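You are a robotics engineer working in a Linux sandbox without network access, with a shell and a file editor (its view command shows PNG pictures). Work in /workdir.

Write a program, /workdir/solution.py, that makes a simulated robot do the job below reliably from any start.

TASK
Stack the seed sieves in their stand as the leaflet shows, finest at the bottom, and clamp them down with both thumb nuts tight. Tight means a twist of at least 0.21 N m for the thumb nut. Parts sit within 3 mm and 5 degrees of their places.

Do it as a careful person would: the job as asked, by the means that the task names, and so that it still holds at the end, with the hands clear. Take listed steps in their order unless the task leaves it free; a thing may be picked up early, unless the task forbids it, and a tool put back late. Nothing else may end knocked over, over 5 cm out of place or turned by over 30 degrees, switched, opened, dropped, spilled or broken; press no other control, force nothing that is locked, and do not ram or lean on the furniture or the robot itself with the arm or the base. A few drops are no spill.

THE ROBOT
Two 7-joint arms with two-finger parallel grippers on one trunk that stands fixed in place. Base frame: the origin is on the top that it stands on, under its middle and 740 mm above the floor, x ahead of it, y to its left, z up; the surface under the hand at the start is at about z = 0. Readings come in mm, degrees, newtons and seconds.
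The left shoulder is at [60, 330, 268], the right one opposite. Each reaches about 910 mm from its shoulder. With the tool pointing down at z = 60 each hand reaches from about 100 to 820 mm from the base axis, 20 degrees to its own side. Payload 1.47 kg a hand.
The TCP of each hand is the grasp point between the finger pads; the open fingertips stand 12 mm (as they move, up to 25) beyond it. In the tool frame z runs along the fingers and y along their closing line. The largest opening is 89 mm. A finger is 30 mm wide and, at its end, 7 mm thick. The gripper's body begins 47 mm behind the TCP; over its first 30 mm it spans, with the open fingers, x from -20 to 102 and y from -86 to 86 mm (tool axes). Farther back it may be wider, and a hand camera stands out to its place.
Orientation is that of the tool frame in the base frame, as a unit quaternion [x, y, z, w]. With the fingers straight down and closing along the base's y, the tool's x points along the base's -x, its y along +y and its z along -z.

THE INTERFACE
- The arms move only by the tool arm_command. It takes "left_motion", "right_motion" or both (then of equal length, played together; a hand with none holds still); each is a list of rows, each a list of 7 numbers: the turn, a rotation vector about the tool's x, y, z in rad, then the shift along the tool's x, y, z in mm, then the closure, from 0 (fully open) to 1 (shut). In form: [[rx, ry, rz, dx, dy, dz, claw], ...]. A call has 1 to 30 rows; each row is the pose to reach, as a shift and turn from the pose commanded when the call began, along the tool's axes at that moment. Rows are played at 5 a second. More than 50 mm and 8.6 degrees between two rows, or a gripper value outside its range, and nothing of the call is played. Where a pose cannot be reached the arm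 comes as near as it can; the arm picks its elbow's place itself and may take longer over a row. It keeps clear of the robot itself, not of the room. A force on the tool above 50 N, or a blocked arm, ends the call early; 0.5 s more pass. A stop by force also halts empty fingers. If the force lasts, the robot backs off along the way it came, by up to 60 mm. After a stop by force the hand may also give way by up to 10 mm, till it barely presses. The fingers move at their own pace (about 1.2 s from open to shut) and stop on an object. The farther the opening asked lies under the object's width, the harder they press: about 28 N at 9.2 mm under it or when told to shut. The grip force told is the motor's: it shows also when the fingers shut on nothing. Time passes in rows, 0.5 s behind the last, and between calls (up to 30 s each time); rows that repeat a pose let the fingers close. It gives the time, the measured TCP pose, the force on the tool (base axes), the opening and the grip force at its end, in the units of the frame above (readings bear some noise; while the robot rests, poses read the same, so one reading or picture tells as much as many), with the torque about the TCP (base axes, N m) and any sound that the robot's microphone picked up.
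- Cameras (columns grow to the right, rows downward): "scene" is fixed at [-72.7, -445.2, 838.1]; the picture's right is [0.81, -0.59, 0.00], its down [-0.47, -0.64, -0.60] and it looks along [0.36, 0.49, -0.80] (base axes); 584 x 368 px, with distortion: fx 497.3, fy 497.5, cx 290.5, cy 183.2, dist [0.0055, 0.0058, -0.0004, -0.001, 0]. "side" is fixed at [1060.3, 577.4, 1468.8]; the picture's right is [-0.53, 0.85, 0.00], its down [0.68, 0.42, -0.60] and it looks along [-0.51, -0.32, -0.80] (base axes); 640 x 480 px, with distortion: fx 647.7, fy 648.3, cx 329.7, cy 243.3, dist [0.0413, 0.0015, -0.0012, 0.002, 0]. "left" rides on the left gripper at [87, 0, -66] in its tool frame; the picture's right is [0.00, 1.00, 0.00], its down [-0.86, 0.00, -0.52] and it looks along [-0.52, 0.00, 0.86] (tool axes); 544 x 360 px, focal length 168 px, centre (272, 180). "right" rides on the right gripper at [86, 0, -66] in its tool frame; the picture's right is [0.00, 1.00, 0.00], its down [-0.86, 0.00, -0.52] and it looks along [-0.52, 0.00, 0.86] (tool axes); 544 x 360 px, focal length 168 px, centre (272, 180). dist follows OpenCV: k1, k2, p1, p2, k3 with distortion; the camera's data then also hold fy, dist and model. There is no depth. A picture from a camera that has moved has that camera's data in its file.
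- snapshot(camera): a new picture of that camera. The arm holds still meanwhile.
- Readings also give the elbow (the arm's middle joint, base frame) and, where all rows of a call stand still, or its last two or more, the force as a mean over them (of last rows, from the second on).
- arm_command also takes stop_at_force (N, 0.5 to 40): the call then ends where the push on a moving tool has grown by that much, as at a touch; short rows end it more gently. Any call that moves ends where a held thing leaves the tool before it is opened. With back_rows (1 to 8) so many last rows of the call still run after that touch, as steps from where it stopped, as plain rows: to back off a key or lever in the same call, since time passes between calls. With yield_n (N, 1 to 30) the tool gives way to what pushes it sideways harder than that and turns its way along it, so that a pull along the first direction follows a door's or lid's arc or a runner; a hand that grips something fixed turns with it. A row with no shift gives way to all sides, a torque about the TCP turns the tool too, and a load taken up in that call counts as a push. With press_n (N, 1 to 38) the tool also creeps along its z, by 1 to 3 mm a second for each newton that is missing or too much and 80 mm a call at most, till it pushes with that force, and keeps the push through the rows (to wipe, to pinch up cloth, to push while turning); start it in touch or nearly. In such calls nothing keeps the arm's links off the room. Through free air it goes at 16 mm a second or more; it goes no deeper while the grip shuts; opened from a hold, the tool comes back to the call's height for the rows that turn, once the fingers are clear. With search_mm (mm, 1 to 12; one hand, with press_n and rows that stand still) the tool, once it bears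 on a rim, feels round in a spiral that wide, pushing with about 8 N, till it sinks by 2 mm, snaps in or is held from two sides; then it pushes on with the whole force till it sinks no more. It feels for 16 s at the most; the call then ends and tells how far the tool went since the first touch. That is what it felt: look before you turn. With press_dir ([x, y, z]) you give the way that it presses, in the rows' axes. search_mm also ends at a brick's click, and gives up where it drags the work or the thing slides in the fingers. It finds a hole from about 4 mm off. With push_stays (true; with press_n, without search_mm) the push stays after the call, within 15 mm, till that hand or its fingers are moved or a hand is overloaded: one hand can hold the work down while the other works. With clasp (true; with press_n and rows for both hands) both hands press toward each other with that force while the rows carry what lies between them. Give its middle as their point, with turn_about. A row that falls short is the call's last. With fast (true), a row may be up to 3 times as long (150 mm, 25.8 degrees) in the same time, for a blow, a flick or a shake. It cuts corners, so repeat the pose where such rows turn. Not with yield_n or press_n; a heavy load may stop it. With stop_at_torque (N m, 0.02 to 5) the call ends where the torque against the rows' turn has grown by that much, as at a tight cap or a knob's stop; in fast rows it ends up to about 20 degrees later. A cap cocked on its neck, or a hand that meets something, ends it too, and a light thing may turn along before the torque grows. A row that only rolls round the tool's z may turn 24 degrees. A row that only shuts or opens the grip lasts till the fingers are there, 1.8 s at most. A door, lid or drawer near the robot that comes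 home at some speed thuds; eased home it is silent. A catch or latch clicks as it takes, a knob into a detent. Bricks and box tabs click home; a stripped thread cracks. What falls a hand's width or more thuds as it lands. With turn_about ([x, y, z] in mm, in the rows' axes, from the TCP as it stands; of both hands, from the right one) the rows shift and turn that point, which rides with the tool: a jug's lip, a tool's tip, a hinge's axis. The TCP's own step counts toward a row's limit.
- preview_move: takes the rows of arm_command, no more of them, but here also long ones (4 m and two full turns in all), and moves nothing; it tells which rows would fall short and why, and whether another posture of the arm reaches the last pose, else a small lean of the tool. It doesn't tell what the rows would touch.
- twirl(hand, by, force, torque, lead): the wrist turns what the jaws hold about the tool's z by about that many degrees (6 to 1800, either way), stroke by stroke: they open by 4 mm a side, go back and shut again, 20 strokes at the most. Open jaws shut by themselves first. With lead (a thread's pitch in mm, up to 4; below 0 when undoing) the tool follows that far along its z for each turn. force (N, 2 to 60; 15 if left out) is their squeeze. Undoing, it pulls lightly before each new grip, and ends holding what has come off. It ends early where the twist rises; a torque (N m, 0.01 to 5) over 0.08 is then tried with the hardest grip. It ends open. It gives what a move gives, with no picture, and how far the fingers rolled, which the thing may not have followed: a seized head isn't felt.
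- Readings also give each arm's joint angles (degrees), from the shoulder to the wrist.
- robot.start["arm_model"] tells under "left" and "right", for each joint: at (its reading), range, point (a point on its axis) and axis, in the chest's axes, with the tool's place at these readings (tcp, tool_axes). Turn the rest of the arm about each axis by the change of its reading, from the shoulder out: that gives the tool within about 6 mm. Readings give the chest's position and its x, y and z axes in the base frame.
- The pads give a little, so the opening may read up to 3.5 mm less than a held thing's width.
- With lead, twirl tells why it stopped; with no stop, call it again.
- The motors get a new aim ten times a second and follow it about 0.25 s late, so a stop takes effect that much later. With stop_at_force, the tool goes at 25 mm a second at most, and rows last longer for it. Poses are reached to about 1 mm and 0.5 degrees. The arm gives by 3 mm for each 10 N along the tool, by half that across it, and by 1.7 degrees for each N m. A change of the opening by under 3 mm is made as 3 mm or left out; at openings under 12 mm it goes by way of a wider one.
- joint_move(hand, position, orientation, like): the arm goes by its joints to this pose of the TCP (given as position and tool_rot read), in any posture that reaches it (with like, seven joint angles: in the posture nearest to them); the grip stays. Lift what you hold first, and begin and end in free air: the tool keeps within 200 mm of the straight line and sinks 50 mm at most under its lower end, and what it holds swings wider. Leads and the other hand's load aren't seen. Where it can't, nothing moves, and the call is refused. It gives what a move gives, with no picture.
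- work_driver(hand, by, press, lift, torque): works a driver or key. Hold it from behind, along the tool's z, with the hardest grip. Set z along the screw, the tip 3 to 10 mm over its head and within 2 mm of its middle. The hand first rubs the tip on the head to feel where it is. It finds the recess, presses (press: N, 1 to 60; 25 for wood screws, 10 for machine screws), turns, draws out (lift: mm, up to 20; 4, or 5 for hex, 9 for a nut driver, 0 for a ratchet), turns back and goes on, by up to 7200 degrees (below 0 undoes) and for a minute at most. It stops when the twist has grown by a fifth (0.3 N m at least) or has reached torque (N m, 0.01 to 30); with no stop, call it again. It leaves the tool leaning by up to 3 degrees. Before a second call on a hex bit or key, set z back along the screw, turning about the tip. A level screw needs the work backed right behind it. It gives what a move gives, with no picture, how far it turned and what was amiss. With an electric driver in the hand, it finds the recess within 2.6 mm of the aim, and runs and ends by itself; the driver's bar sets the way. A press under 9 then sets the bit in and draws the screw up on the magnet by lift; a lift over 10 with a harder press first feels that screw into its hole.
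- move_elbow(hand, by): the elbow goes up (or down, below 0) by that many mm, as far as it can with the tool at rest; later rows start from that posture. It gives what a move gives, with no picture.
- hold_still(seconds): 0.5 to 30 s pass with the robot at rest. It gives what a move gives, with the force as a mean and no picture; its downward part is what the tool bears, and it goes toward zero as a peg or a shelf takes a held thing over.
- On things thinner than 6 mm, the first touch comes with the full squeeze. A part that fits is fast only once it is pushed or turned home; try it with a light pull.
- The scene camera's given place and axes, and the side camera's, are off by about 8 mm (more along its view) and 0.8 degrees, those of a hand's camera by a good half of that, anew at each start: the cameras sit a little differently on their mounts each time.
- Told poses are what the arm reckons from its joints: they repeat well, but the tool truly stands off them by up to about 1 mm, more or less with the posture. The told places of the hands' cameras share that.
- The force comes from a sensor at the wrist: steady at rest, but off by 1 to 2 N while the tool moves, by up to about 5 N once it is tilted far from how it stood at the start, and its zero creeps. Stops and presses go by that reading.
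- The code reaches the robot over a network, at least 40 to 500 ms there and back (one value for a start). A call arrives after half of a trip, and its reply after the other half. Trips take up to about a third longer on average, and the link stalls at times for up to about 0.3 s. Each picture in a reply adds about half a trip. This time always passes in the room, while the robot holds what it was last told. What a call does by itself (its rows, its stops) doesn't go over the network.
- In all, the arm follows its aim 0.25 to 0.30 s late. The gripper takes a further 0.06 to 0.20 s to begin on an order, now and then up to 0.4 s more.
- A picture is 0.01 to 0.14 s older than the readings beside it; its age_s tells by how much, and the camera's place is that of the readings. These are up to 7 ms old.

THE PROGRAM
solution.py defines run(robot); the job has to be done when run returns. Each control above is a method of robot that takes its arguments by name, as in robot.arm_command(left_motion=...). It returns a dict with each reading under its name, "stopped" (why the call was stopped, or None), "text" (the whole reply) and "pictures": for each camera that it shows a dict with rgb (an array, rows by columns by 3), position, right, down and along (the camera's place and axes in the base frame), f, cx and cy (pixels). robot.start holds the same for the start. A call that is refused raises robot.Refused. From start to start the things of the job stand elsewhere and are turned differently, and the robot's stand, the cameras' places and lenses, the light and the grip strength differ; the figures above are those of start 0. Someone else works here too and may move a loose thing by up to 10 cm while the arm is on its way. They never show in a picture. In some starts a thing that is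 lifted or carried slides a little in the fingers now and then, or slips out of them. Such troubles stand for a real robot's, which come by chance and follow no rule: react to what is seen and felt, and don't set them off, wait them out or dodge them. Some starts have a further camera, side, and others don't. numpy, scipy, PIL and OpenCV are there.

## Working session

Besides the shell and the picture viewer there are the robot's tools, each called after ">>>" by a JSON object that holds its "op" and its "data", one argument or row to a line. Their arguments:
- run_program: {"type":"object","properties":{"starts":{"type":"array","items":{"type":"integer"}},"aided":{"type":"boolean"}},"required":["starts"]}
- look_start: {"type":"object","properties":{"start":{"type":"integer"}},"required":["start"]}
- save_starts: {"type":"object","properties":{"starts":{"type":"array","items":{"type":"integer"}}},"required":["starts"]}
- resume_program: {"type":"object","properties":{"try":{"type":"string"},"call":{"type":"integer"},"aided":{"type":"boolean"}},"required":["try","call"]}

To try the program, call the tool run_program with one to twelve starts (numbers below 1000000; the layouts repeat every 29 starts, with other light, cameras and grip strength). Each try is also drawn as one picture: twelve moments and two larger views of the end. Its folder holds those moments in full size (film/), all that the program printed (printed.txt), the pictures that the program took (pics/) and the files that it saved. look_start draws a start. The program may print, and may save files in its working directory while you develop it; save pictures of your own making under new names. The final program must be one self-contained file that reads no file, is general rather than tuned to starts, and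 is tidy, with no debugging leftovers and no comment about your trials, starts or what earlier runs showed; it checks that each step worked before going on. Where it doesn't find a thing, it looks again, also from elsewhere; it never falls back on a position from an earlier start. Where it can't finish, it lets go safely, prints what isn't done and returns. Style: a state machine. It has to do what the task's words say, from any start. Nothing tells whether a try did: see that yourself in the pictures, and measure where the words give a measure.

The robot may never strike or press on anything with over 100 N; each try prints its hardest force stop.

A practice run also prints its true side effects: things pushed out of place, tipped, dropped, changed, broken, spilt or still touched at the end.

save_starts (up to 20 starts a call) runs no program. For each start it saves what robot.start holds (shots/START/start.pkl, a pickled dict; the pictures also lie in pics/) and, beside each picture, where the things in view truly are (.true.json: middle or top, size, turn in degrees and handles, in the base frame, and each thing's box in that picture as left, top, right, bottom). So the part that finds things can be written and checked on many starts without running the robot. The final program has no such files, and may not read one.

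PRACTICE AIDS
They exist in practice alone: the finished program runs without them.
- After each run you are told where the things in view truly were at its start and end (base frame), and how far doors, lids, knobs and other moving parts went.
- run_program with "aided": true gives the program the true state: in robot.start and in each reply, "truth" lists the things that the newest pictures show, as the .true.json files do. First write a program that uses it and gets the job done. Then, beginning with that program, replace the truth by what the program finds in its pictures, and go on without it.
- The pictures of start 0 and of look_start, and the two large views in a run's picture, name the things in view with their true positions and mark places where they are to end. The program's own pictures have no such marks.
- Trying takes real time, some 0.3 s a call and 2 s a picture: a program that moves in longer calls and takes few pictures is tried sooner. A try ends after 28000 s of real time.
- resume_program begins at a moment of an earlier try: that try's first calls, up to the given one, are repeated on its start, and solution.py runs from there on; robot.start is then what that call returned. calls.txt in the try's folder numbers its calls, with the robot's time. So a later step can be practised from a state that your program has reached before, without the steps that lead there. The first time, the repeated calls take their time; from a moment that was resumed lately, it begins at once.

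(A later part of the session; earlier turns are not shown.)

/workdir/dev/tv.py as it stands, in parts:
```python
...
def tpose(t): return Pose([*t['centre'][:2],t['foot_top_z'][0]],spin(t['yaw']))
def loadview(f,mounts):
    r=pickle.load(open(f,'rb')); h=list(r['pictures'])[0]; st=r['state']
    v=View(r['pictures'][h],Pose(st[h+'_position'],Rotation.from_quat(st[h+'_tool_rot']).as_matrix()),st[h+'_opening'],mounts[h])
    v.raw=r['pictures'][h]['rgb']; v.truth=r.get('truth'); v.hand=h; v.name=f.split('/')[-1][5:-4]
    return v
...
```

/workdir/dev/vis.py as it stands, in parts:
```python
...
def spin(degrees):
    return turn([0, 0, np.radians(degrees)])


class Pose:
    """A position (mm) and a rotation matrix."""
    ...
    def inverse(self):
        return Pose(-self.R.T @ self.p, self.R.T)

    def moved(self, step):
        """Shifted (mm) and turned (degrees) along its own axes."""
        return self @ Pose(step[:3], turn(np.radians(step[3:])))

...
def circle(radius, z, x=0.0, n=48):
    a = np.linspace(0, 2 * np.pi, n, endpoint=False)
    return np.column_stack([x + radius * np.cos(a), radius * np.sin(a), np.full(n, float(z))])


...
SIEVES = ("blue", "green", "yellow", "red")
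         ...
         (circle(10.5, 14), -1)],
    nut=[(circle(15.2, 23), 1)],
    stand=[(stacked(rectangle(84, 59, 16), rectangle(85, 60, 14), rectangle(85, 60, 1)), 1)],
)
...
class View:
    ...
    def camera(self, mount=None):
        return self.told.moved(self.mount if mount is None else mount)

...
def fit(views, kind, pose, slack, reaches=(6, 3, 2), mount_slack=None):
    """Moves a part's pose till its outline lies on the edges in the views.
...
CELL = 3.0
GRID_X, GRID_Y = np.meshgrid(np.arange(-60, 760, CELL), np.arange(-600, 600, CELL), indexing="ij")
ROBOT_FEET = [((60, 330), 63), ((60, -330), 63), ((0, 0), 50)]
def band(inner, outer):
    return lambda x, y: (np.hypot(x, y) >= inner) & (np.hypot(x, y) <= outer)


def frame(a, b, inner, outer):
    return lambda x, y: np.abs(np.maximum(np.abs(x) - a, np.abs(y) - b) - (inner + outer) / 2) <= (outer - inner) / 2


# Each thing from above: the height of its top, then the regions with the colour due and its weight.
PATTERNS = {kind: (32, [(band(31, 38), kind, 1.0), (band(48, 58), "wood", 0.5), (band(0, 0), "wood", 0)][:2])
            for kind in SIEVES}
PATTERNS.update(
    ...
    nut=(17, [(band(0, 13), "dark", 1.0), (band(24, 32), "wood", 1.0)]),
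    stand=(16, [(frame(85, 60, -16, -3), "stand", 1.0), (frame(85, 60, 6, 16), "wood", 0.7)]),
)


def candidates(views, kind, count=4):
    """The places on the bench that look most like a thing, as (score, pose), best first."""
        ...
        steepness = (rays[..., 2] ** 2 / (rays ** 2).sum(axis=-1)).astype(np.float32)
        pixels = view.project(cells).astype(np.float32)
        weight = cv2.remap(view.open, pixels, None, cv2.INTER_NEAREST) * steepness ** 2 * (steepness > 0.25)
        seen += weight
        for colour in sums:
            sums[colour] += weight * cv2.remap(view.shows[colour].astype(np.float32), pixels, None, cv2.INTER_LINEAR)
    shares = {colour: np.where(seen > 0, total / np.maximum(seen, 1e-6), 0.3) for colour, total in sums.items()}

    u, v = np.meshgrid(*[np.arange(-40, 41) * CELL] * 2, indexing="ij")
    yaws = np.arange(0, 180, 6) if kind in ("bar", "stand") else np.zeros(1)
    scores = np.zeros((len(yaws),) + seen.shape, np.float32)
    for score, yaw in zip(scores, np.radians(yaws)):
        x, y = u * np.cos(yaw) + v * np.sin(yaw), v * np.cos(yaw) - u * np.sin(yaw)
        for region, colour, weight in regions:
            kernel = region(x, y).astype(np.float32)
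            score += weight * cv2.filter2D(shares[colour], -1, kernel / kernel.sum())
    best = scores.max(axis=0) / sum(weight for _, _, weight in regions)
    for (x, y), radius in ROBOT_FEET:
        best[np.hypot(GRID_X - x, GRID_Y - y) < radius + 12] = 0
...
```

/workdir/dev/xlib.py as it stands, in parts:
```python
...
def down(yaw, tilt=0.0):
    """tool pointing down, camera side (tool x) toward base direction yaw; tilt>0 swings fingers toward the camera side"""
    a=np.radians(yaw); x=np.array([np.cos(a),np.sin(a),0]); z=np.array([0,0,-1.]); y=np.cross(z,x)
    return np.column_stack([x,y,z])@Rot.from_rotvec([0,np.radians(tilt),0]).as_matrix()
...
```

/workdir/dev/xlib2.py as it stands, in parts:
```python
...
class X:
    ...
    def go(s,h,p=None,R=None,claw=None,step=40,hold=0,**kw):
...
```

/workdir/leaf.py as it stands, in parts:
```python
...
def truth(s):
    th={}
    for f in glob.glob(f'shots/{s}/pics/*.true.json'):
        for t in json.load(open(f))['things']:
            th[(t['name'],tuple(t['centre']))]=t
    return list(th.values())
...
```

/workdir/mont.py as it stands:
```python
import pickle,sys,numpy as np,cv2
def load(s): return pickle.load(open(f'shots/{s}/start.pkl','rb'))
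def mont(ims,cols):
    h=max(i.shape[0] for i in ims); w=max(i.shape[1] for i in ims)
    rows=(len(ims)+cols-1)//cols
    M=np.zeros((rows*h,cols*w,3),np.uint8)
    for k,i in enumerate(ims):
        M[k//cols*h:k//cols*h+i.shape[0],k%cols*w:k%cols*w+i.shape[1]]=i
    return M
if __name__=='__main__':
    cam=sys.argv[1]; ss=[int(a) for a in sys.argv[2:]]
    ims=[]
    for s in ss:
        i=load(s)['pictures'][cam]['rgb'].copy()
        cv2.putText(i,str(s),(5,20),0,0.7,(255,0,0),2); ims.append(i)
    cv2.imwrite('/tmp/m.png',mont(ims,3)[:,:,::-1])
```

```bash
cd /workdir && sed 's/hand would fall short//; s/the arm would meet the other arm/OTHER/; s/no clear posture reaches the last pose from here/NOPOST/; s/degrees about the base axes//; s/it does with the tool turned by/LEAN/; s/ and 0.0 degrees//; s/another posture of the arm reaches the last pose/ANOTHER/' runs/012_start0/printed.txt | cut -c1-170 | awk 'NR<=46 || (NR>46 && NR%1==0)' | cut -c1-150 | head -48;  echo; sed -n '47,$p' runs/012_start0/printed.txt | cut -c1-42 | paste - - -
```

```text
left (0, 330, 350, 90) [7.2, -29.0, -5.5, 124.0, -2.5, 84.7, -87.4] [-35.0, 346.9, 550.0]
right (0, 330, 350, 90) [7.3, -28.9, -5.3, 124.0, -2.7, 84.8, -87.0] [-35.0, -346.8, 550.1]
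right (30, 400, 400, 90) [407.2, -530.3, 400.1] [-4.7, -14.3, -21.2, 102.4, -4.9, 91.2, -85.5] [34.1, -347.1, 564.2] None
l 0 catch  223.0 -302.0 165 652 ++-+- 
l 1 thumb  81.0 -220.0 111 550 ----- left : row 9, 10, 11, 12, 13 (row 9: OTHER; short by 5.0 mm; NOPOST)
l 2 thumb  120.0 -204.0 139 537 ----- left : row 10, 11, 12, 13 (row 10: OTHER; short by 51.0 mm; NOPOST; LEAN [-15.0, -2.0, 0.0] )
l 6 catch  173.0 -406.0 136 744 ----- left : row 9, 10, 11, 12, 13 (row 9: the arm is stretched; short by 83.0 mm and 1.0 degrees; NOPOST; LEAN [-24.0
l 6 red se 148.0 -197.0 159 534 ----- left : row 10, 11, 12, 13 (row 10: OTHER; short by 29.0 mm; ANOTHER)
l 9 thumb  132.0 -197.0 151 531 ----- left : row 10, 11, 12, 13 (row 10: OTHER; short by 38.0 mm; NOPOST; LEAN [-15.0, -2.0, 0.0] )
l 10 thumb  232.0 -238.0 195 593 +++++ 
l 11 sieve  116.0 -141.0 197 474 +---- 
l 11 thumb  71.0 -224.0 106 554 ----- left : row 9, 10, 11, 12, 13 (row 9: OTHER; short by 13.0 mm; NOPOST)
l 12 catch  217.0 -324.0 157 672 ++-+- 
l 14 red se 219.0 -244.0 180 595 ++++- 
l 17 red se 207.0 -210.0 189 559 +++-+ 
l 19 thumb  149.0 -159.0 192 497 +-+-- 
l 20 thumb  241.0 -345.0 181 698 ----- left : row 10, 11 (row 10: the arm is stretched; short by 66.0 mm and 1.0 degrees; ANOTHER)
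l 21 thumb  150.0 -166.0 187 504 +---- 
l 22 red se 196.0 -261.0 152 606 ++--- 
l 23 thumb  198.0 -351.0 139 694 ----- left : row 10, 11, 12, 13 (row 10: the arm is stretched; short by 58.0 mm and 1.0 degrees; NOPOST)
l 24 thumb  224.0 -293.0 168 644 ++++- 
l 25 red se 179.0 -191.0 182 534 ++--+ 
l 28 thumb  193.0 -211.0 178 557 ++--+ 
right (0, 330, 350, 90) [390.8, -329.7, 349.3] [8.0, -28.5, -5.7, 123.6, -3.0, 84.9, -86.6] [-33.1, -348.0, 549.9] None
left (30, 400, 400, 90) [405.7, 530.0, 400.2] [-4.9, -14.5, -20.8, 102.6, -5.1, 91.3, -85.3] [32.0, 346.0, 564.1] None
r 0 blue s 220.0 357.0 162 705 ----- right : row 10, 11 (row 10: the arm is stretched; short by 75.0 mm and 1.0 degrees; ANOTHER)
r 0 sieve  143.0 189.0 163 525 ----- right : row 10, 11, 12, 13 (row 10: OTHER; short by 25.0 mm; ANOTHER)
r 1 blue s 233.0 282.0 179 635 ++++- 
r 5 sieve  182.0 236.0 154 578 ++--- 
r 8 blue s 156.0 194.0 166 532 ----- right : row 10, 11, 12, 13 (row 10: OTHER; short by 22.0 mm; ANOTHER)
r 12 sieve  205.0 218.0 183 566 ++--- 
r 13 blue s 224.0 390.0 174 738 ----- right : row 9, 10, 11, 12, 13 (row 9: the arm is stretched; short by 56.0 mm; NOPOST; LEAN [15.0, -3.0, 0.0] )
r 13 clamp  145.0 205.0 151 541 ----- right : row 10, 11, 12, 13 (row 10: OTHER; short by 37.0 mm; NOPOST; LEAN [2.0, 15.0, 0.0] )
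r 18 blue s 193.0 386.0 144 728 ----- right : row 9, 10, 11, 12, 13 (row 9: the arm is stretched; short by 33.0 mm; NOPOST)
r 18 sieve  155.0 216.0 148 554 ----- right : row 10, 11, 12, 13 (row 10: OTHER; short by 36.0 mm; ANOTHER)
r 19 sieve  103.0 179.0 157 510 ----- right : row 10, 11, 12, 13 (row 10: OTHER; short by 30.0 mm; NOPOST; LEAN [1.0, 15.0, 0.0] )
r 21 blue s 148.0 173.0 179 510 ----- right : row 10, 11, 12, 13 (row 10: OTHER; short by 6.0 mm; ANOTHER)
r 22 blue s 165.0 179.0 183 519 ++--+ 
r 24 clamp  100.0 203.0 133 534 ----- right : row 10, 11, 12, 13 (row 10: OTHER; short by 62.0 mm; NOPOST; LEAN [23.0, 20.0, 0.0] )
r 25 blue s 200.0 264.0 154 610 ++--- 
r 26 blue s 250.0 335.0 190 691 ----- right : row 10 (row 10: the arm is stretched; short by 35.0 mm and 1.0 degrees; ANOTHER)
r 28 blue s 233.0 356.0 174 707 ----- right : row 10, 11 (row 10: the arm is stretched; short by 82.0 mm and 1.0 degrees; ANOTHER)
left (0, 330, 350, 90) [391.1, 329.0, 349.3] [7.8, -28.5, -5.5, 123.7, -3.1, 84.9, -86.3] [-31.9, 347.9, 549.9] None
right (45, 400, 520, 90) [343.4, -613.3, 519.7] [-10.9, -3.3, -31.8, 70.1, -2.0, 112.6, -88.8] [82.0, -362.0, 563.1] None
l 0 catch  223.0 -302.0 165 652 ++-+- 
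l 1 thumb  81.0 -220.0 111 550 ----- left : row 9, 10, 11, 12, 13 (row 9: OTHER; short by 13.0 mm; NOPOST)
l 2 thumb  120.0 -204.0 139 537 ----- left : row 10, 11, 12, 13 (row 10: OTHER; short by 60.0 mm; NOPOST; LEAN [-15.0, -2.0, 0.0] )
l 6 catch  173.0 -406.0 136 744 ----- left : row 9, 10, 11, 12, 13 (row 9: the arm is stretched; short by 78.0 mm and 1.0 degrees; NOPOST)

l 2 thumb  120.0 -204.0 139 537 ----- left	l 6 catch  173.0 -406.0 136 744 ----- left	l 6 red se 148.0 -197.0 159 534 ----- left
l 9 thumb  132.0 -197.0 151 531 ----- left	l 10 thumb  232.0 -238.0 195 593 ++++- 	l 11 sieve  116.0 -141.0 197 474 +---- 
l 11 thumb  71.0 -224.0 106 554 ----- left	l 12 catch  217.0 -324.0 157 672 ++-+- 	l 14 red se 219.0 -244.0 180 595 ++++- 
l 17 red se 207.0 -210.0 189 559 ++--+ 	l 19 thumb  149.0 -159.0 192 497 +-+-- 	l 20 thumb  241.0 -345.0 181 698 ----- lef
l 21 thumb  150.0 -166.0 187 504 --+-- 	l 22 red se 196.0 -261.0 152 606 +---- 	l 23 thumb  198.0 -351.0 139 694 ----- lef
l 24 thumb  224.0 -293.0 168 644 ++++- 	l 25 red se 179.0 -191.0 182 534 ++--+ 	l 28 thumb  193.0 -211.0 178 557 ++--- 
right (0, 330, 350, 90) [391.0, -329.7, 35	left (45, 400, 520, 90) [342.5, 613.2, 519	r 0 blue s 220.0 357.0 162 705 ----- right
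r 0 sieve  143.0 189.0 163 525 ----- right	r 1 blue s 233.0 282.0 179 635 ++++- 	r 5 sieve  182.0 236.0 154 578 ----- right
r 8 blue s 156.0 194.0 166 532 ----- right	r 12 sieve  205.0 218.0 183 566 ++--- 	r 13 blue s 224.0 390.0 174 738 ----- righ
r 13 clamp  145.0 205.0 151 541 ----- righ	r 18 blue s 193.0 386.0 144 728 ----- righ	r 18 sieve  155.0 216.0 148 554 ----- righ
r 19 sieve  103.0 179.0 157 510 ----- righ	r 21 blue s 148.0 173.0 179 510 ----- righ	r 22 blue s 165.0 179.0 183 519 -+--+ 
r 24 clamp  100.0 203.0 133 534 ----- righ	r 25 blue s 200.0 264.0 154 610 ++--- 	r 26 blue s 250.0 335.0 190 691 ----- righ
r 28 blue s 233.0 356.0 174 707 ----- righ	left (0, 330, 350, 90) [389.7, 329.2, 351.	
```

```bash
cd /workdir && cat > solution.py <<'E'
import sys,json,pickle; sys.path.insert(0,'/workdir/dev')
from xlib2 import *
SG={'left':1,'right':-1}
def pol(h,p): return np.degrees(np.arctan2(SG[h]*p[1]-330,p[0]-60)),np.hypot(p[0]-60,SG[h]*p[1]-330)
def pose(h,az,r,z,rel,tilt=0):
    a=np.radians(az); return np.array([60+r*np.cos(a),SG[h]*(330+r*np.sin(a)),z]),down(SG[h]*(az-rel),tilt)
def rows(x,h,path):
    p0,R0=x.pose(h); return [[*map(float,Rot.from_matrix(R0.T@R).as_rotvec()),*map(float,R0.T@(p-p0)),0.] for p,R in path]
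def run(robot):
    x=X(robot); L=json.load(open('/workdir/dev/layouts.json'))
    def jm(h,q,like):
        p,R=pose(h,*q); x.last=robot.joint_move(hand=h,position=p.tolist(),orientation=Rot.from_matrix(R).as_quat().tolist(),like=like); x.cmd[h]=x.pose(h)
    def line(a,b,n): return [np.array(a)+(np.array(b)-np.array(a))*k/n for k in range(1,n+1)]
    home=(0,330,350,90,0); park=(25,380,380,90,0)
    for h in SG:
        x.go(h,[*x.pose(h)[0][:2],350]); jm(h,home,[0,-40,0,135,0,85,-90])
    jm('right',park,[25,-40,0,135,0,85,-90])
    def test(h,px,py,rel,tilt):
        az,r=pol(h,(px,py)); p,R=pose(h,az,r,28,rel,tilt); top=p-R[:,2]*(260-28)/-R[2,2]
        az2,r2=pol(h,top); q=(az2,r2,260,rel+az2-az,tilt)
        if abs(q[3])>170: return '7'
        t=robot.preview_move(**{h+'_motion':rows(x,h,[pose(h,*w) for w in line(home,q,8)]+[(w,R) for w in line(top,p,4)])})['text']
        return '+' if 'every row is in reach' in t else 'o' if 'other arm' in t else 's' if 'stretched' in t else 'i' if 'itself' in t else 'j' if 'joint' in t else (print(t),'?')[1]
    RELS=range(-150,151,30)
    for az in(-85,-45,10):
      for r in(105,120,135,150,165,180):
        px,py=60+r*np.cos(np.radians(az)),330+r*np.sin(np.radians(az))
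        print('own',az,r,' '.join(''.join(test('left',px,py,rel,t*(1 if abs(rel)>90 else -1)) if abs(rel)!=90 else ' ' for rel in RELS) for t in(15,30,45)))
    for az in(-85,-60,-35):
      for r in(105,130,155):
        px,py=60+r*np.cos(np.radians(az)),-330-r*np.sin(np.radians(az))
        print('far',az,r,' '.join(''.join(test('left',px,py,rel,t*(-1 if abs(rel)>90 else 1)) if abs(rel)!=90 else ' ' for rel in RELS) for t in(15,30,45)))
E
```

```text
(no output)
```

>>> {"op": "run_program", "data": {
  "starts": [0],
  "aided": true
}}

```text
start 0: the program ran to its end; ended at 50 s after 728 calls; force stops 0; side effects: none; picture: runs/013_start0/film.png
truly, at the start (base frame, mm): catch pan middle [223.0, -302.0, 18.0], turned 163.0 degrees; blue seed sieve middle [220.0, 357.0, 18.0], turned -31.0 degrees; green seed sieve middle [411.0, -99.0, 18.0], turned -44.0 degrees; yellow seed sieve middle [446.0, 312.0, 18.0], turned 69.0 degrees; red seed sieve middle [272.0, -130.0, 18.0], turned -56.0 degrees; sieve lid middle [143.0, 189.0, 18.0], turned 20.0 degrees; clamp bar middle [381.0, 50.0, 7.0], turned -84.0 degrees; thumb nut middle [55.0, -126.0, 12.0], turned 141.0 degrees; thumb nut middle [359.0, 356.0, 12.0], turned -163.0 degrees; seed sieve leaflet middle [604.0, 22.0, 133.0], turned -94.0 degrees; sieve stand middle [270.0, 50.0, 100.0], turned -90.0 degrees
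truly, at the end (base frame, mm): catch pan middle [223.0, -302.0, 18.0], turned 163.0 degrees; blue seed sieve middle [220.0, 357.0, 18.0], turned -31.0 degrees; green seed sieve middle [411.0, -99.0, 18.0], turned -44.0 degrees; yellow seed sieve middle [446.0, 312.0, 18.0], turned 69.0 degrees; red seed sieve middle [272.0, -130.0, 18.0], turned -56.0 degrees; sieve lid middle [143.0, 189.0, 18.0], turned 20.0 degrees; clamp bar middle [381.0, 50.0, 7.0], turned -84.0 degrees; thumb nut middle [55.0, -126.0, 12.0], turned 141.0 degrees; thumb nut middle [359.0, 356.0, 12.0], turned -163.0 degrees
 posture reaches the last pose from here; it does with the tool turned by [-7.0, 11.0, -7.0] degrees about the base axes)
left hand would fall short: row 7, 8, 9, 10, 11, 12 (row 7: the arm would meet the robot's body; short by 4.0 mm and 1.0 degrees; no clear posture reaches the last pose from here)
far -35 105 ++ ooooo oo ?+ oo??? oo ?+ o???+ o?
left hand would fall short: row 12 (row 12: the arm would meet the robot's body; short by 31.0 mm and 0.0 degrees; no clear posture reaches the last pose from here; it does with the tool turned by [-14.0, 5.0, 0.0] degrees about the base axes)
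left hand would fall short: row 12 (row 12: the arm would meet the robot's body; short by 12.0 mm and 0.0 degrees; no clear posture reaches the last pose from here; it does with the tool turned by [-24.0, 14.0, -10.0] degrees about the base axes)
left hand would fall short: row 7, 8, 9, 10, 11, 12 (row 7: the arm would meet the robot's body; short by 76.0 mm and 7.0 degrees; no clear posture reaches the last pose from here)
left hand would fall short: row 8, 9, 10, 11, 12 (row 8: the arm would meet the robot's body; short by 39.0 mm and 3.0 degrees; no clear posture reaches the last pose from here)
left hand would fall short: row 12 (row 12: the arm would meet the robot's body; short by 10.0 mm and 0.0 degrees; no clear posture reaches the last pose from here; it does with the tool turned by [-12.0, 5.0, -7.0] degrees about the base axes)
left hand would fall short: row 8, 9, 10, 11, 12 (row 8: the arm would meet the robot's body; short by 81.0 mm and 18.0 degrees; no clear posture reaches the last pose from here)
far -35 130 ++ ooo?o oo ++ oo?++ oo ++ ???++ o?
left hand would fall short: row 7, 8, 9, 10, 11, 12 (row 7: the arm would meet the robot's body; short by 64.0 mm and 7.0 degrees; no clear posture reaches the last pose from here; it does with the tool turned by [-8.0, 25.0, -15.0] degrees about the base axes)
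left hand would fall short: row 8, 9, 10, 11, 12 (row 8: the arm would meet the robot's body; short by 31.0 mm and 3.0 degrees; no clear posture reaches the last pose from here; it does with the tool turned by [-11.0, -10.0, 0.0] degrees about the base axes)
left hand would fall short: row 8, 9, 10, 11, 12 (row 8: the arm would meet the robot's body; short by 69.0 mm and 16.0 degrees; no clear posture reaches the last pose from here; it does with the tool turned by [-7.0, 8.0, -11.0] degrees about the base axes)
far -35 155 ++ ooo++ oo ++ oo+++ oo ++ ??+++ o?
```

```bash
cd /workdir && grep -E "^(own|far)" runs/013_start0/printed.txt; grep -o "row [0-9]*: [a-z' ]*" runs/013_start0/printed.txt | sed 's/row [0-9]*//' | sort | uniq -c
```

```text
own -85 105 ?? ?j?j? ?? ?? ?++?? ?? 7? ??+?? ?7
own -85 120 ?j ?+++? ?? ?? ?++?? ?+ ?? ?++?? ?+
own -85 135 jj ++++? +j ?? +++?? ++ ?? +++?? ++
own -85 150 ++ +++++ ++ ?? +++?? ++ ?? +++?? ++
own -85 165 ++ +++++ ++ ?? +++?? ++ ?? +++?? ++
own -85 180 ++ +++++ ++ ?? +++?? ++ ?? ++o?? ++
own -45 105 ?? ???j? ?? ?? ??++? ?? 7? ??++? ?7
own -45 120 ?j ?+++? ?? +? ?+++? ?+ +? ?+++? ?+
own -45 135 ?j ?++++ ?+ ++ +++++ ++ ++ +++++ ++
own -45 150 ++ +++++ ++ ++ +++++ ++ ++ +++++ ++
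own -45 165 ++ +++++ ++ ++ +++++ ++ ++ +++++ ++
own -45 180 ++ +++++ ++ ++ +++++ ++ ++ +++++ ++
own 10 105 ?? ????? ?? ?? ??+?? ?? 7? ??+?? ?7
own 10 120 ?? ?+++? ?? ?? ?+++? ?? +? ?+++? ?+
own 10 135 ?? ?+++? ?? +? ?+++? ?+ ?? ?+++? ?+
own 10 150 ++ +++++ ++ ++ +++++ ++ ?+ +++++ ++
own 10 165 ++ +++++ ++ ++ +++++ ++ ?+ +++++ ++
own 10 180 ++ +++++ ++ ++ +++++ ++ ?+ +++++ ++
far -85 105 oo ooooo oo +? o?ooo o? +? ???+? o?
far -85 130 oo ooooo oo ++ ??ooo o? ++ ???++ ??
far -85 155 ++ ooooo o+ ++ ??+++ ?? ++ ???++ ??
far -60 105 o+ ooooo oo ++ oooo? o? +? ??++? o?
far -60 130 ++ ooooo oo ++ o++++ o? ++ ??+++ o?
far -60 155 ++ oo++o oo ++ ?++++ o? ++ ??+++ ??
far -35 105 ++ ooooo oo ?+ oo??? oo ?+ o???+ o?
far -35 130 ++ ooo?o oo ++ oo?++ oo ++ ???++ o?
far -35 155 ++ ooo++ oo ++ oo+++ oo ++ ??+++ o?
    224 : the arm would meet the robot's body
```

```bash
cd /workdir/dev && cat > t_cal2.py <<'E'
from tv import *
from collections import defaultdict
res=defaultdict(list)
def near(v,m,m0):
    # error at the TCP+10 when the true mount is m0
    p=v.tool([0,0,10]); q=v.camera(m0).inverse()(p); return v.tool.R.T@(v.camera(m)(q)-p)
for s in (1,2,3,5,8,9,11,12,13):
    M={'left':np.zeros(6),'right':np.zeros(6)}
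    for h in M:
        V=[loadview(f,M) for f in sorted(glob.glob(f'/workdir/runs/011_start{s}/snap_*_{h}_*.pkl'))]
        T=tpose([t for t in V[2].truth if 'stand' in t['name']][0])
        def cal(ix):
            M[h][:]=0; P,q=fit([V[i] for i in ix],'stand',T,[20,20,0,0,0,10],(10,6,3,2,2),[5,5,5,.5,.5,.5]); return M[h].copy(),P
        m0,P0=cal([2,3,4,5,6,7])
        for nm,ix in(('1235',[2,3,4,6]),('12356',[2,3,4,6,7]),('12345',[2,3,4,5,6]),('all',range(8)),('A1235',[1,2,3,4,6])):
            m,P=cal(ix); res[nm].append([*near(V[2],m,m0),*(P.p-P0.p)[:2],P.yaw-P0.yaw])
for k,r in res.items(): r=np.array(r); print(k,'mean',r.mean(0),'sd',r.std(0))
E
python3 t_cal2.py
```

```text
1235 mean [-0.38  0.21  0.41  0.01 -0.01 -0.04] sd [0.89 0.95 0.24 0.04 0.04 0.16]
12356 mean [ 0.02 -0.   -0.    0.   -0.01 -0.05] sd [0.05 0.03 0.03 0.04 0.04 0.15]
12345 mean [-0.25 -0.07  0.42  0.02 -0.01 -0.03] sd [0.6  0.91 0.23 0.03 0.04 0.15]
all mean [ 0.05 -0.02  0.02 -0.   -0.01  0.02] sd [0.09 0.08 0.04 0.02 0.09 0.21]
A1235 mean [-0.18 -0.02  0.37  0.02 -0.01  0.04] sd [0.78 0.53 0.22 0.03 0.05 0.25]
```

```bash
cd /workdir/dev && python3 - <<'E'
s=open('vis.py').read()
s=s.replace('''    nut=[(circle(15.2, 23), 1)],
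''','''    nut=[(circle(15.0, 23), 1)],
    leaflet=[(np.array([[0, 210, 0], [0, -210, 0], [165, -210, 265], [165, 210, 265]], float), 1)],
''')
s=s.replace('''PATTERNS = {kind: (32, [(band(31, 38), kind, 1.0), (band(48, 58), "wood", 0.5), (band(0, 0), "wood", 0)][:2])
            for kind in SIEVES}''','''PATTERNS = {kind: (32, [(band(31, 38), kind, 1.0), (band(48, 58), "wood", 0.5)]) for kind in SIEVES}''')
s=s.replace('''(frame(85, 60, 6, 16), "wood", 0.7)]),
''','''(frame(85, 60, 6, 16), "wood", 0.7)]),
    leaflet=(0, [(strip(8, 30, 0, 200), "grey", 1.0), (strip(-30, -8, 0, 200), "wood", 1.0),
                 (strip(-10, 15, 220, 238), "wood", 0.4)]),
''')
s=s.replace('''# Each thing from above''','''def strip(front, back, inner, outer):
    return lambda x, y: (x >= front) & (x <= back) & (np.abs(y) >= inner) & (np.abs(y) <= outer)


# Each thing from above''')
s=s.replace('''    u, v = np.meshgrid(*[np.arange(-40, 41) * CELL] * 2, indexing="ij")
    yaws = np.arange(0, 180, 6) if kind in ("bar", "stand") else np.zeros(1)
''','''    size = 82 if kind == "leaflet" else 42
    u, v = np.meshgrid(*[np.arange(-size, size + 1) * CELL] * 2, indexing="ij")
    yaws = np.arange(-90, 90, 6) if kind in ("bar", "stand", "leaflet") else np.zeros(1)
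''')
s=s.replace('np.arange(-60, 760, CELL)','np.arange(-60, 800, CELL)')
open('vis.py','w').write(s)
E
cat > t_leaf.py <<'E'
from tv import *
from leaf import truth
import os; os.chdir('/workdir')
for s in (1,2,3,5,8,9,11,12,13):
    M={'left':np.zeros(6),'right':np.zeros(6)}
    V=[loadview(f,M) for f in sorted(glob.glob(f'/workdir/runs/011_start{s}/snap_*.pkl'))]
    for h in M:
        W=[v for v in V if v.hand==h and '_c' in v.name]
        fit(W,'stand',tpose([t for t in W[0].truth if 'stand' in t['name']][0]),[20,20,0,0,0,10],(10,6,3,2,2),[5,5,5,.5,.5,.5])
    t=[t for t in truth(s) if 'leaflet' in t['name']][0]; T=Pose([*t['centre'][:2],0],spin(t['yaw']+90)).moved(np.array([-96,0,0,0,0,0.]))
    t0=time.time(); C=candidates(V,'leaflet'); P,q=fit(V,'leaflet',C[0][1],[20,20,0,0,0,5],(8,5,3))
    print(s,[round(c[0],2) for c in C],T.inverse()(C[0][1].p),T.inverse()(P.p),round(P.yaw-T.yaw,1),round(q,2),round(time.time()-t0,1))
    print('    cam in tool sd',np.std([v.tool.inverse()(v.told.p) for v in V if v.hand=='left'],0))
E
python3 t_leaf.py
```

```text
1 [0.97, 0.92, 0.9, 0.87] [-5.7   1.38  0.  ] [ 0.58 -1.09  0.  ] 0.4 0.57 0.8
    cam in tool sd [0.45 0.53 0.22]
2 [0.94, 0.9, 0.85, 0.85] [ 2.36 16.74  0.  ] [1.79 0.37 0.  ] -0.1 0.62 0.8
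    cam in tool sd [0.4  0.48 0.14]
3 [0.92, 0.89, 0.87, 0.84] [ 2.22 20.74  0.  ] [0.19 1.75 0.  ] 0.0 0.59 0.7
    cam in tool sd [0.36 0.58 0.2 ]
5 [0.95, 0.92, 0.9, 0.88] [-4.76  8.52  0.  ] [-0.97  2.75  0.  ] -0.1 0.53 0.8
    cam in tool sd [0.36 0.34 0.3 ]
8 [0.97, 0.91, 0.9, 0.88] [-5.07  4.59  0.  ] [1.97 1.52 0.  ] -0.1 0.64 0.8
    cam in tool sd [0.35 0.4  0.46]
9 [0.95, 0.92, 0.92, 0.88] [ 0.32 17.67  0.  ] [ 1.99 -1.35  0.  ] 0.0 0.65 0.8
    cam in tool sd [0.69 0.5  0.31]
11 [0.98, 0.93, 0.9, 0.87] [-2.58  2.75  0.  ] [ 1.15 -1.66  0.  ] -0.2 0.6 0.7
    cam in tool sd [0.54 0.42 0.42]
12 [0.96, 0.9, 0.88, 0.86] [-3.95  3.74  0.  ] [ 0.27 -0.43  0.  ] 0.3 0.64 0.8
    cam in tool sd [0.73 0.75 0.41]
13 [0.96, 0.93, 0.88, 0.88] [-3.94 10.05  0.  ] [-0.16 -0.6   0.  ] -0.2 0.64 0.7
    cam in tool sd [0.41 0.25 0.1 ]
```

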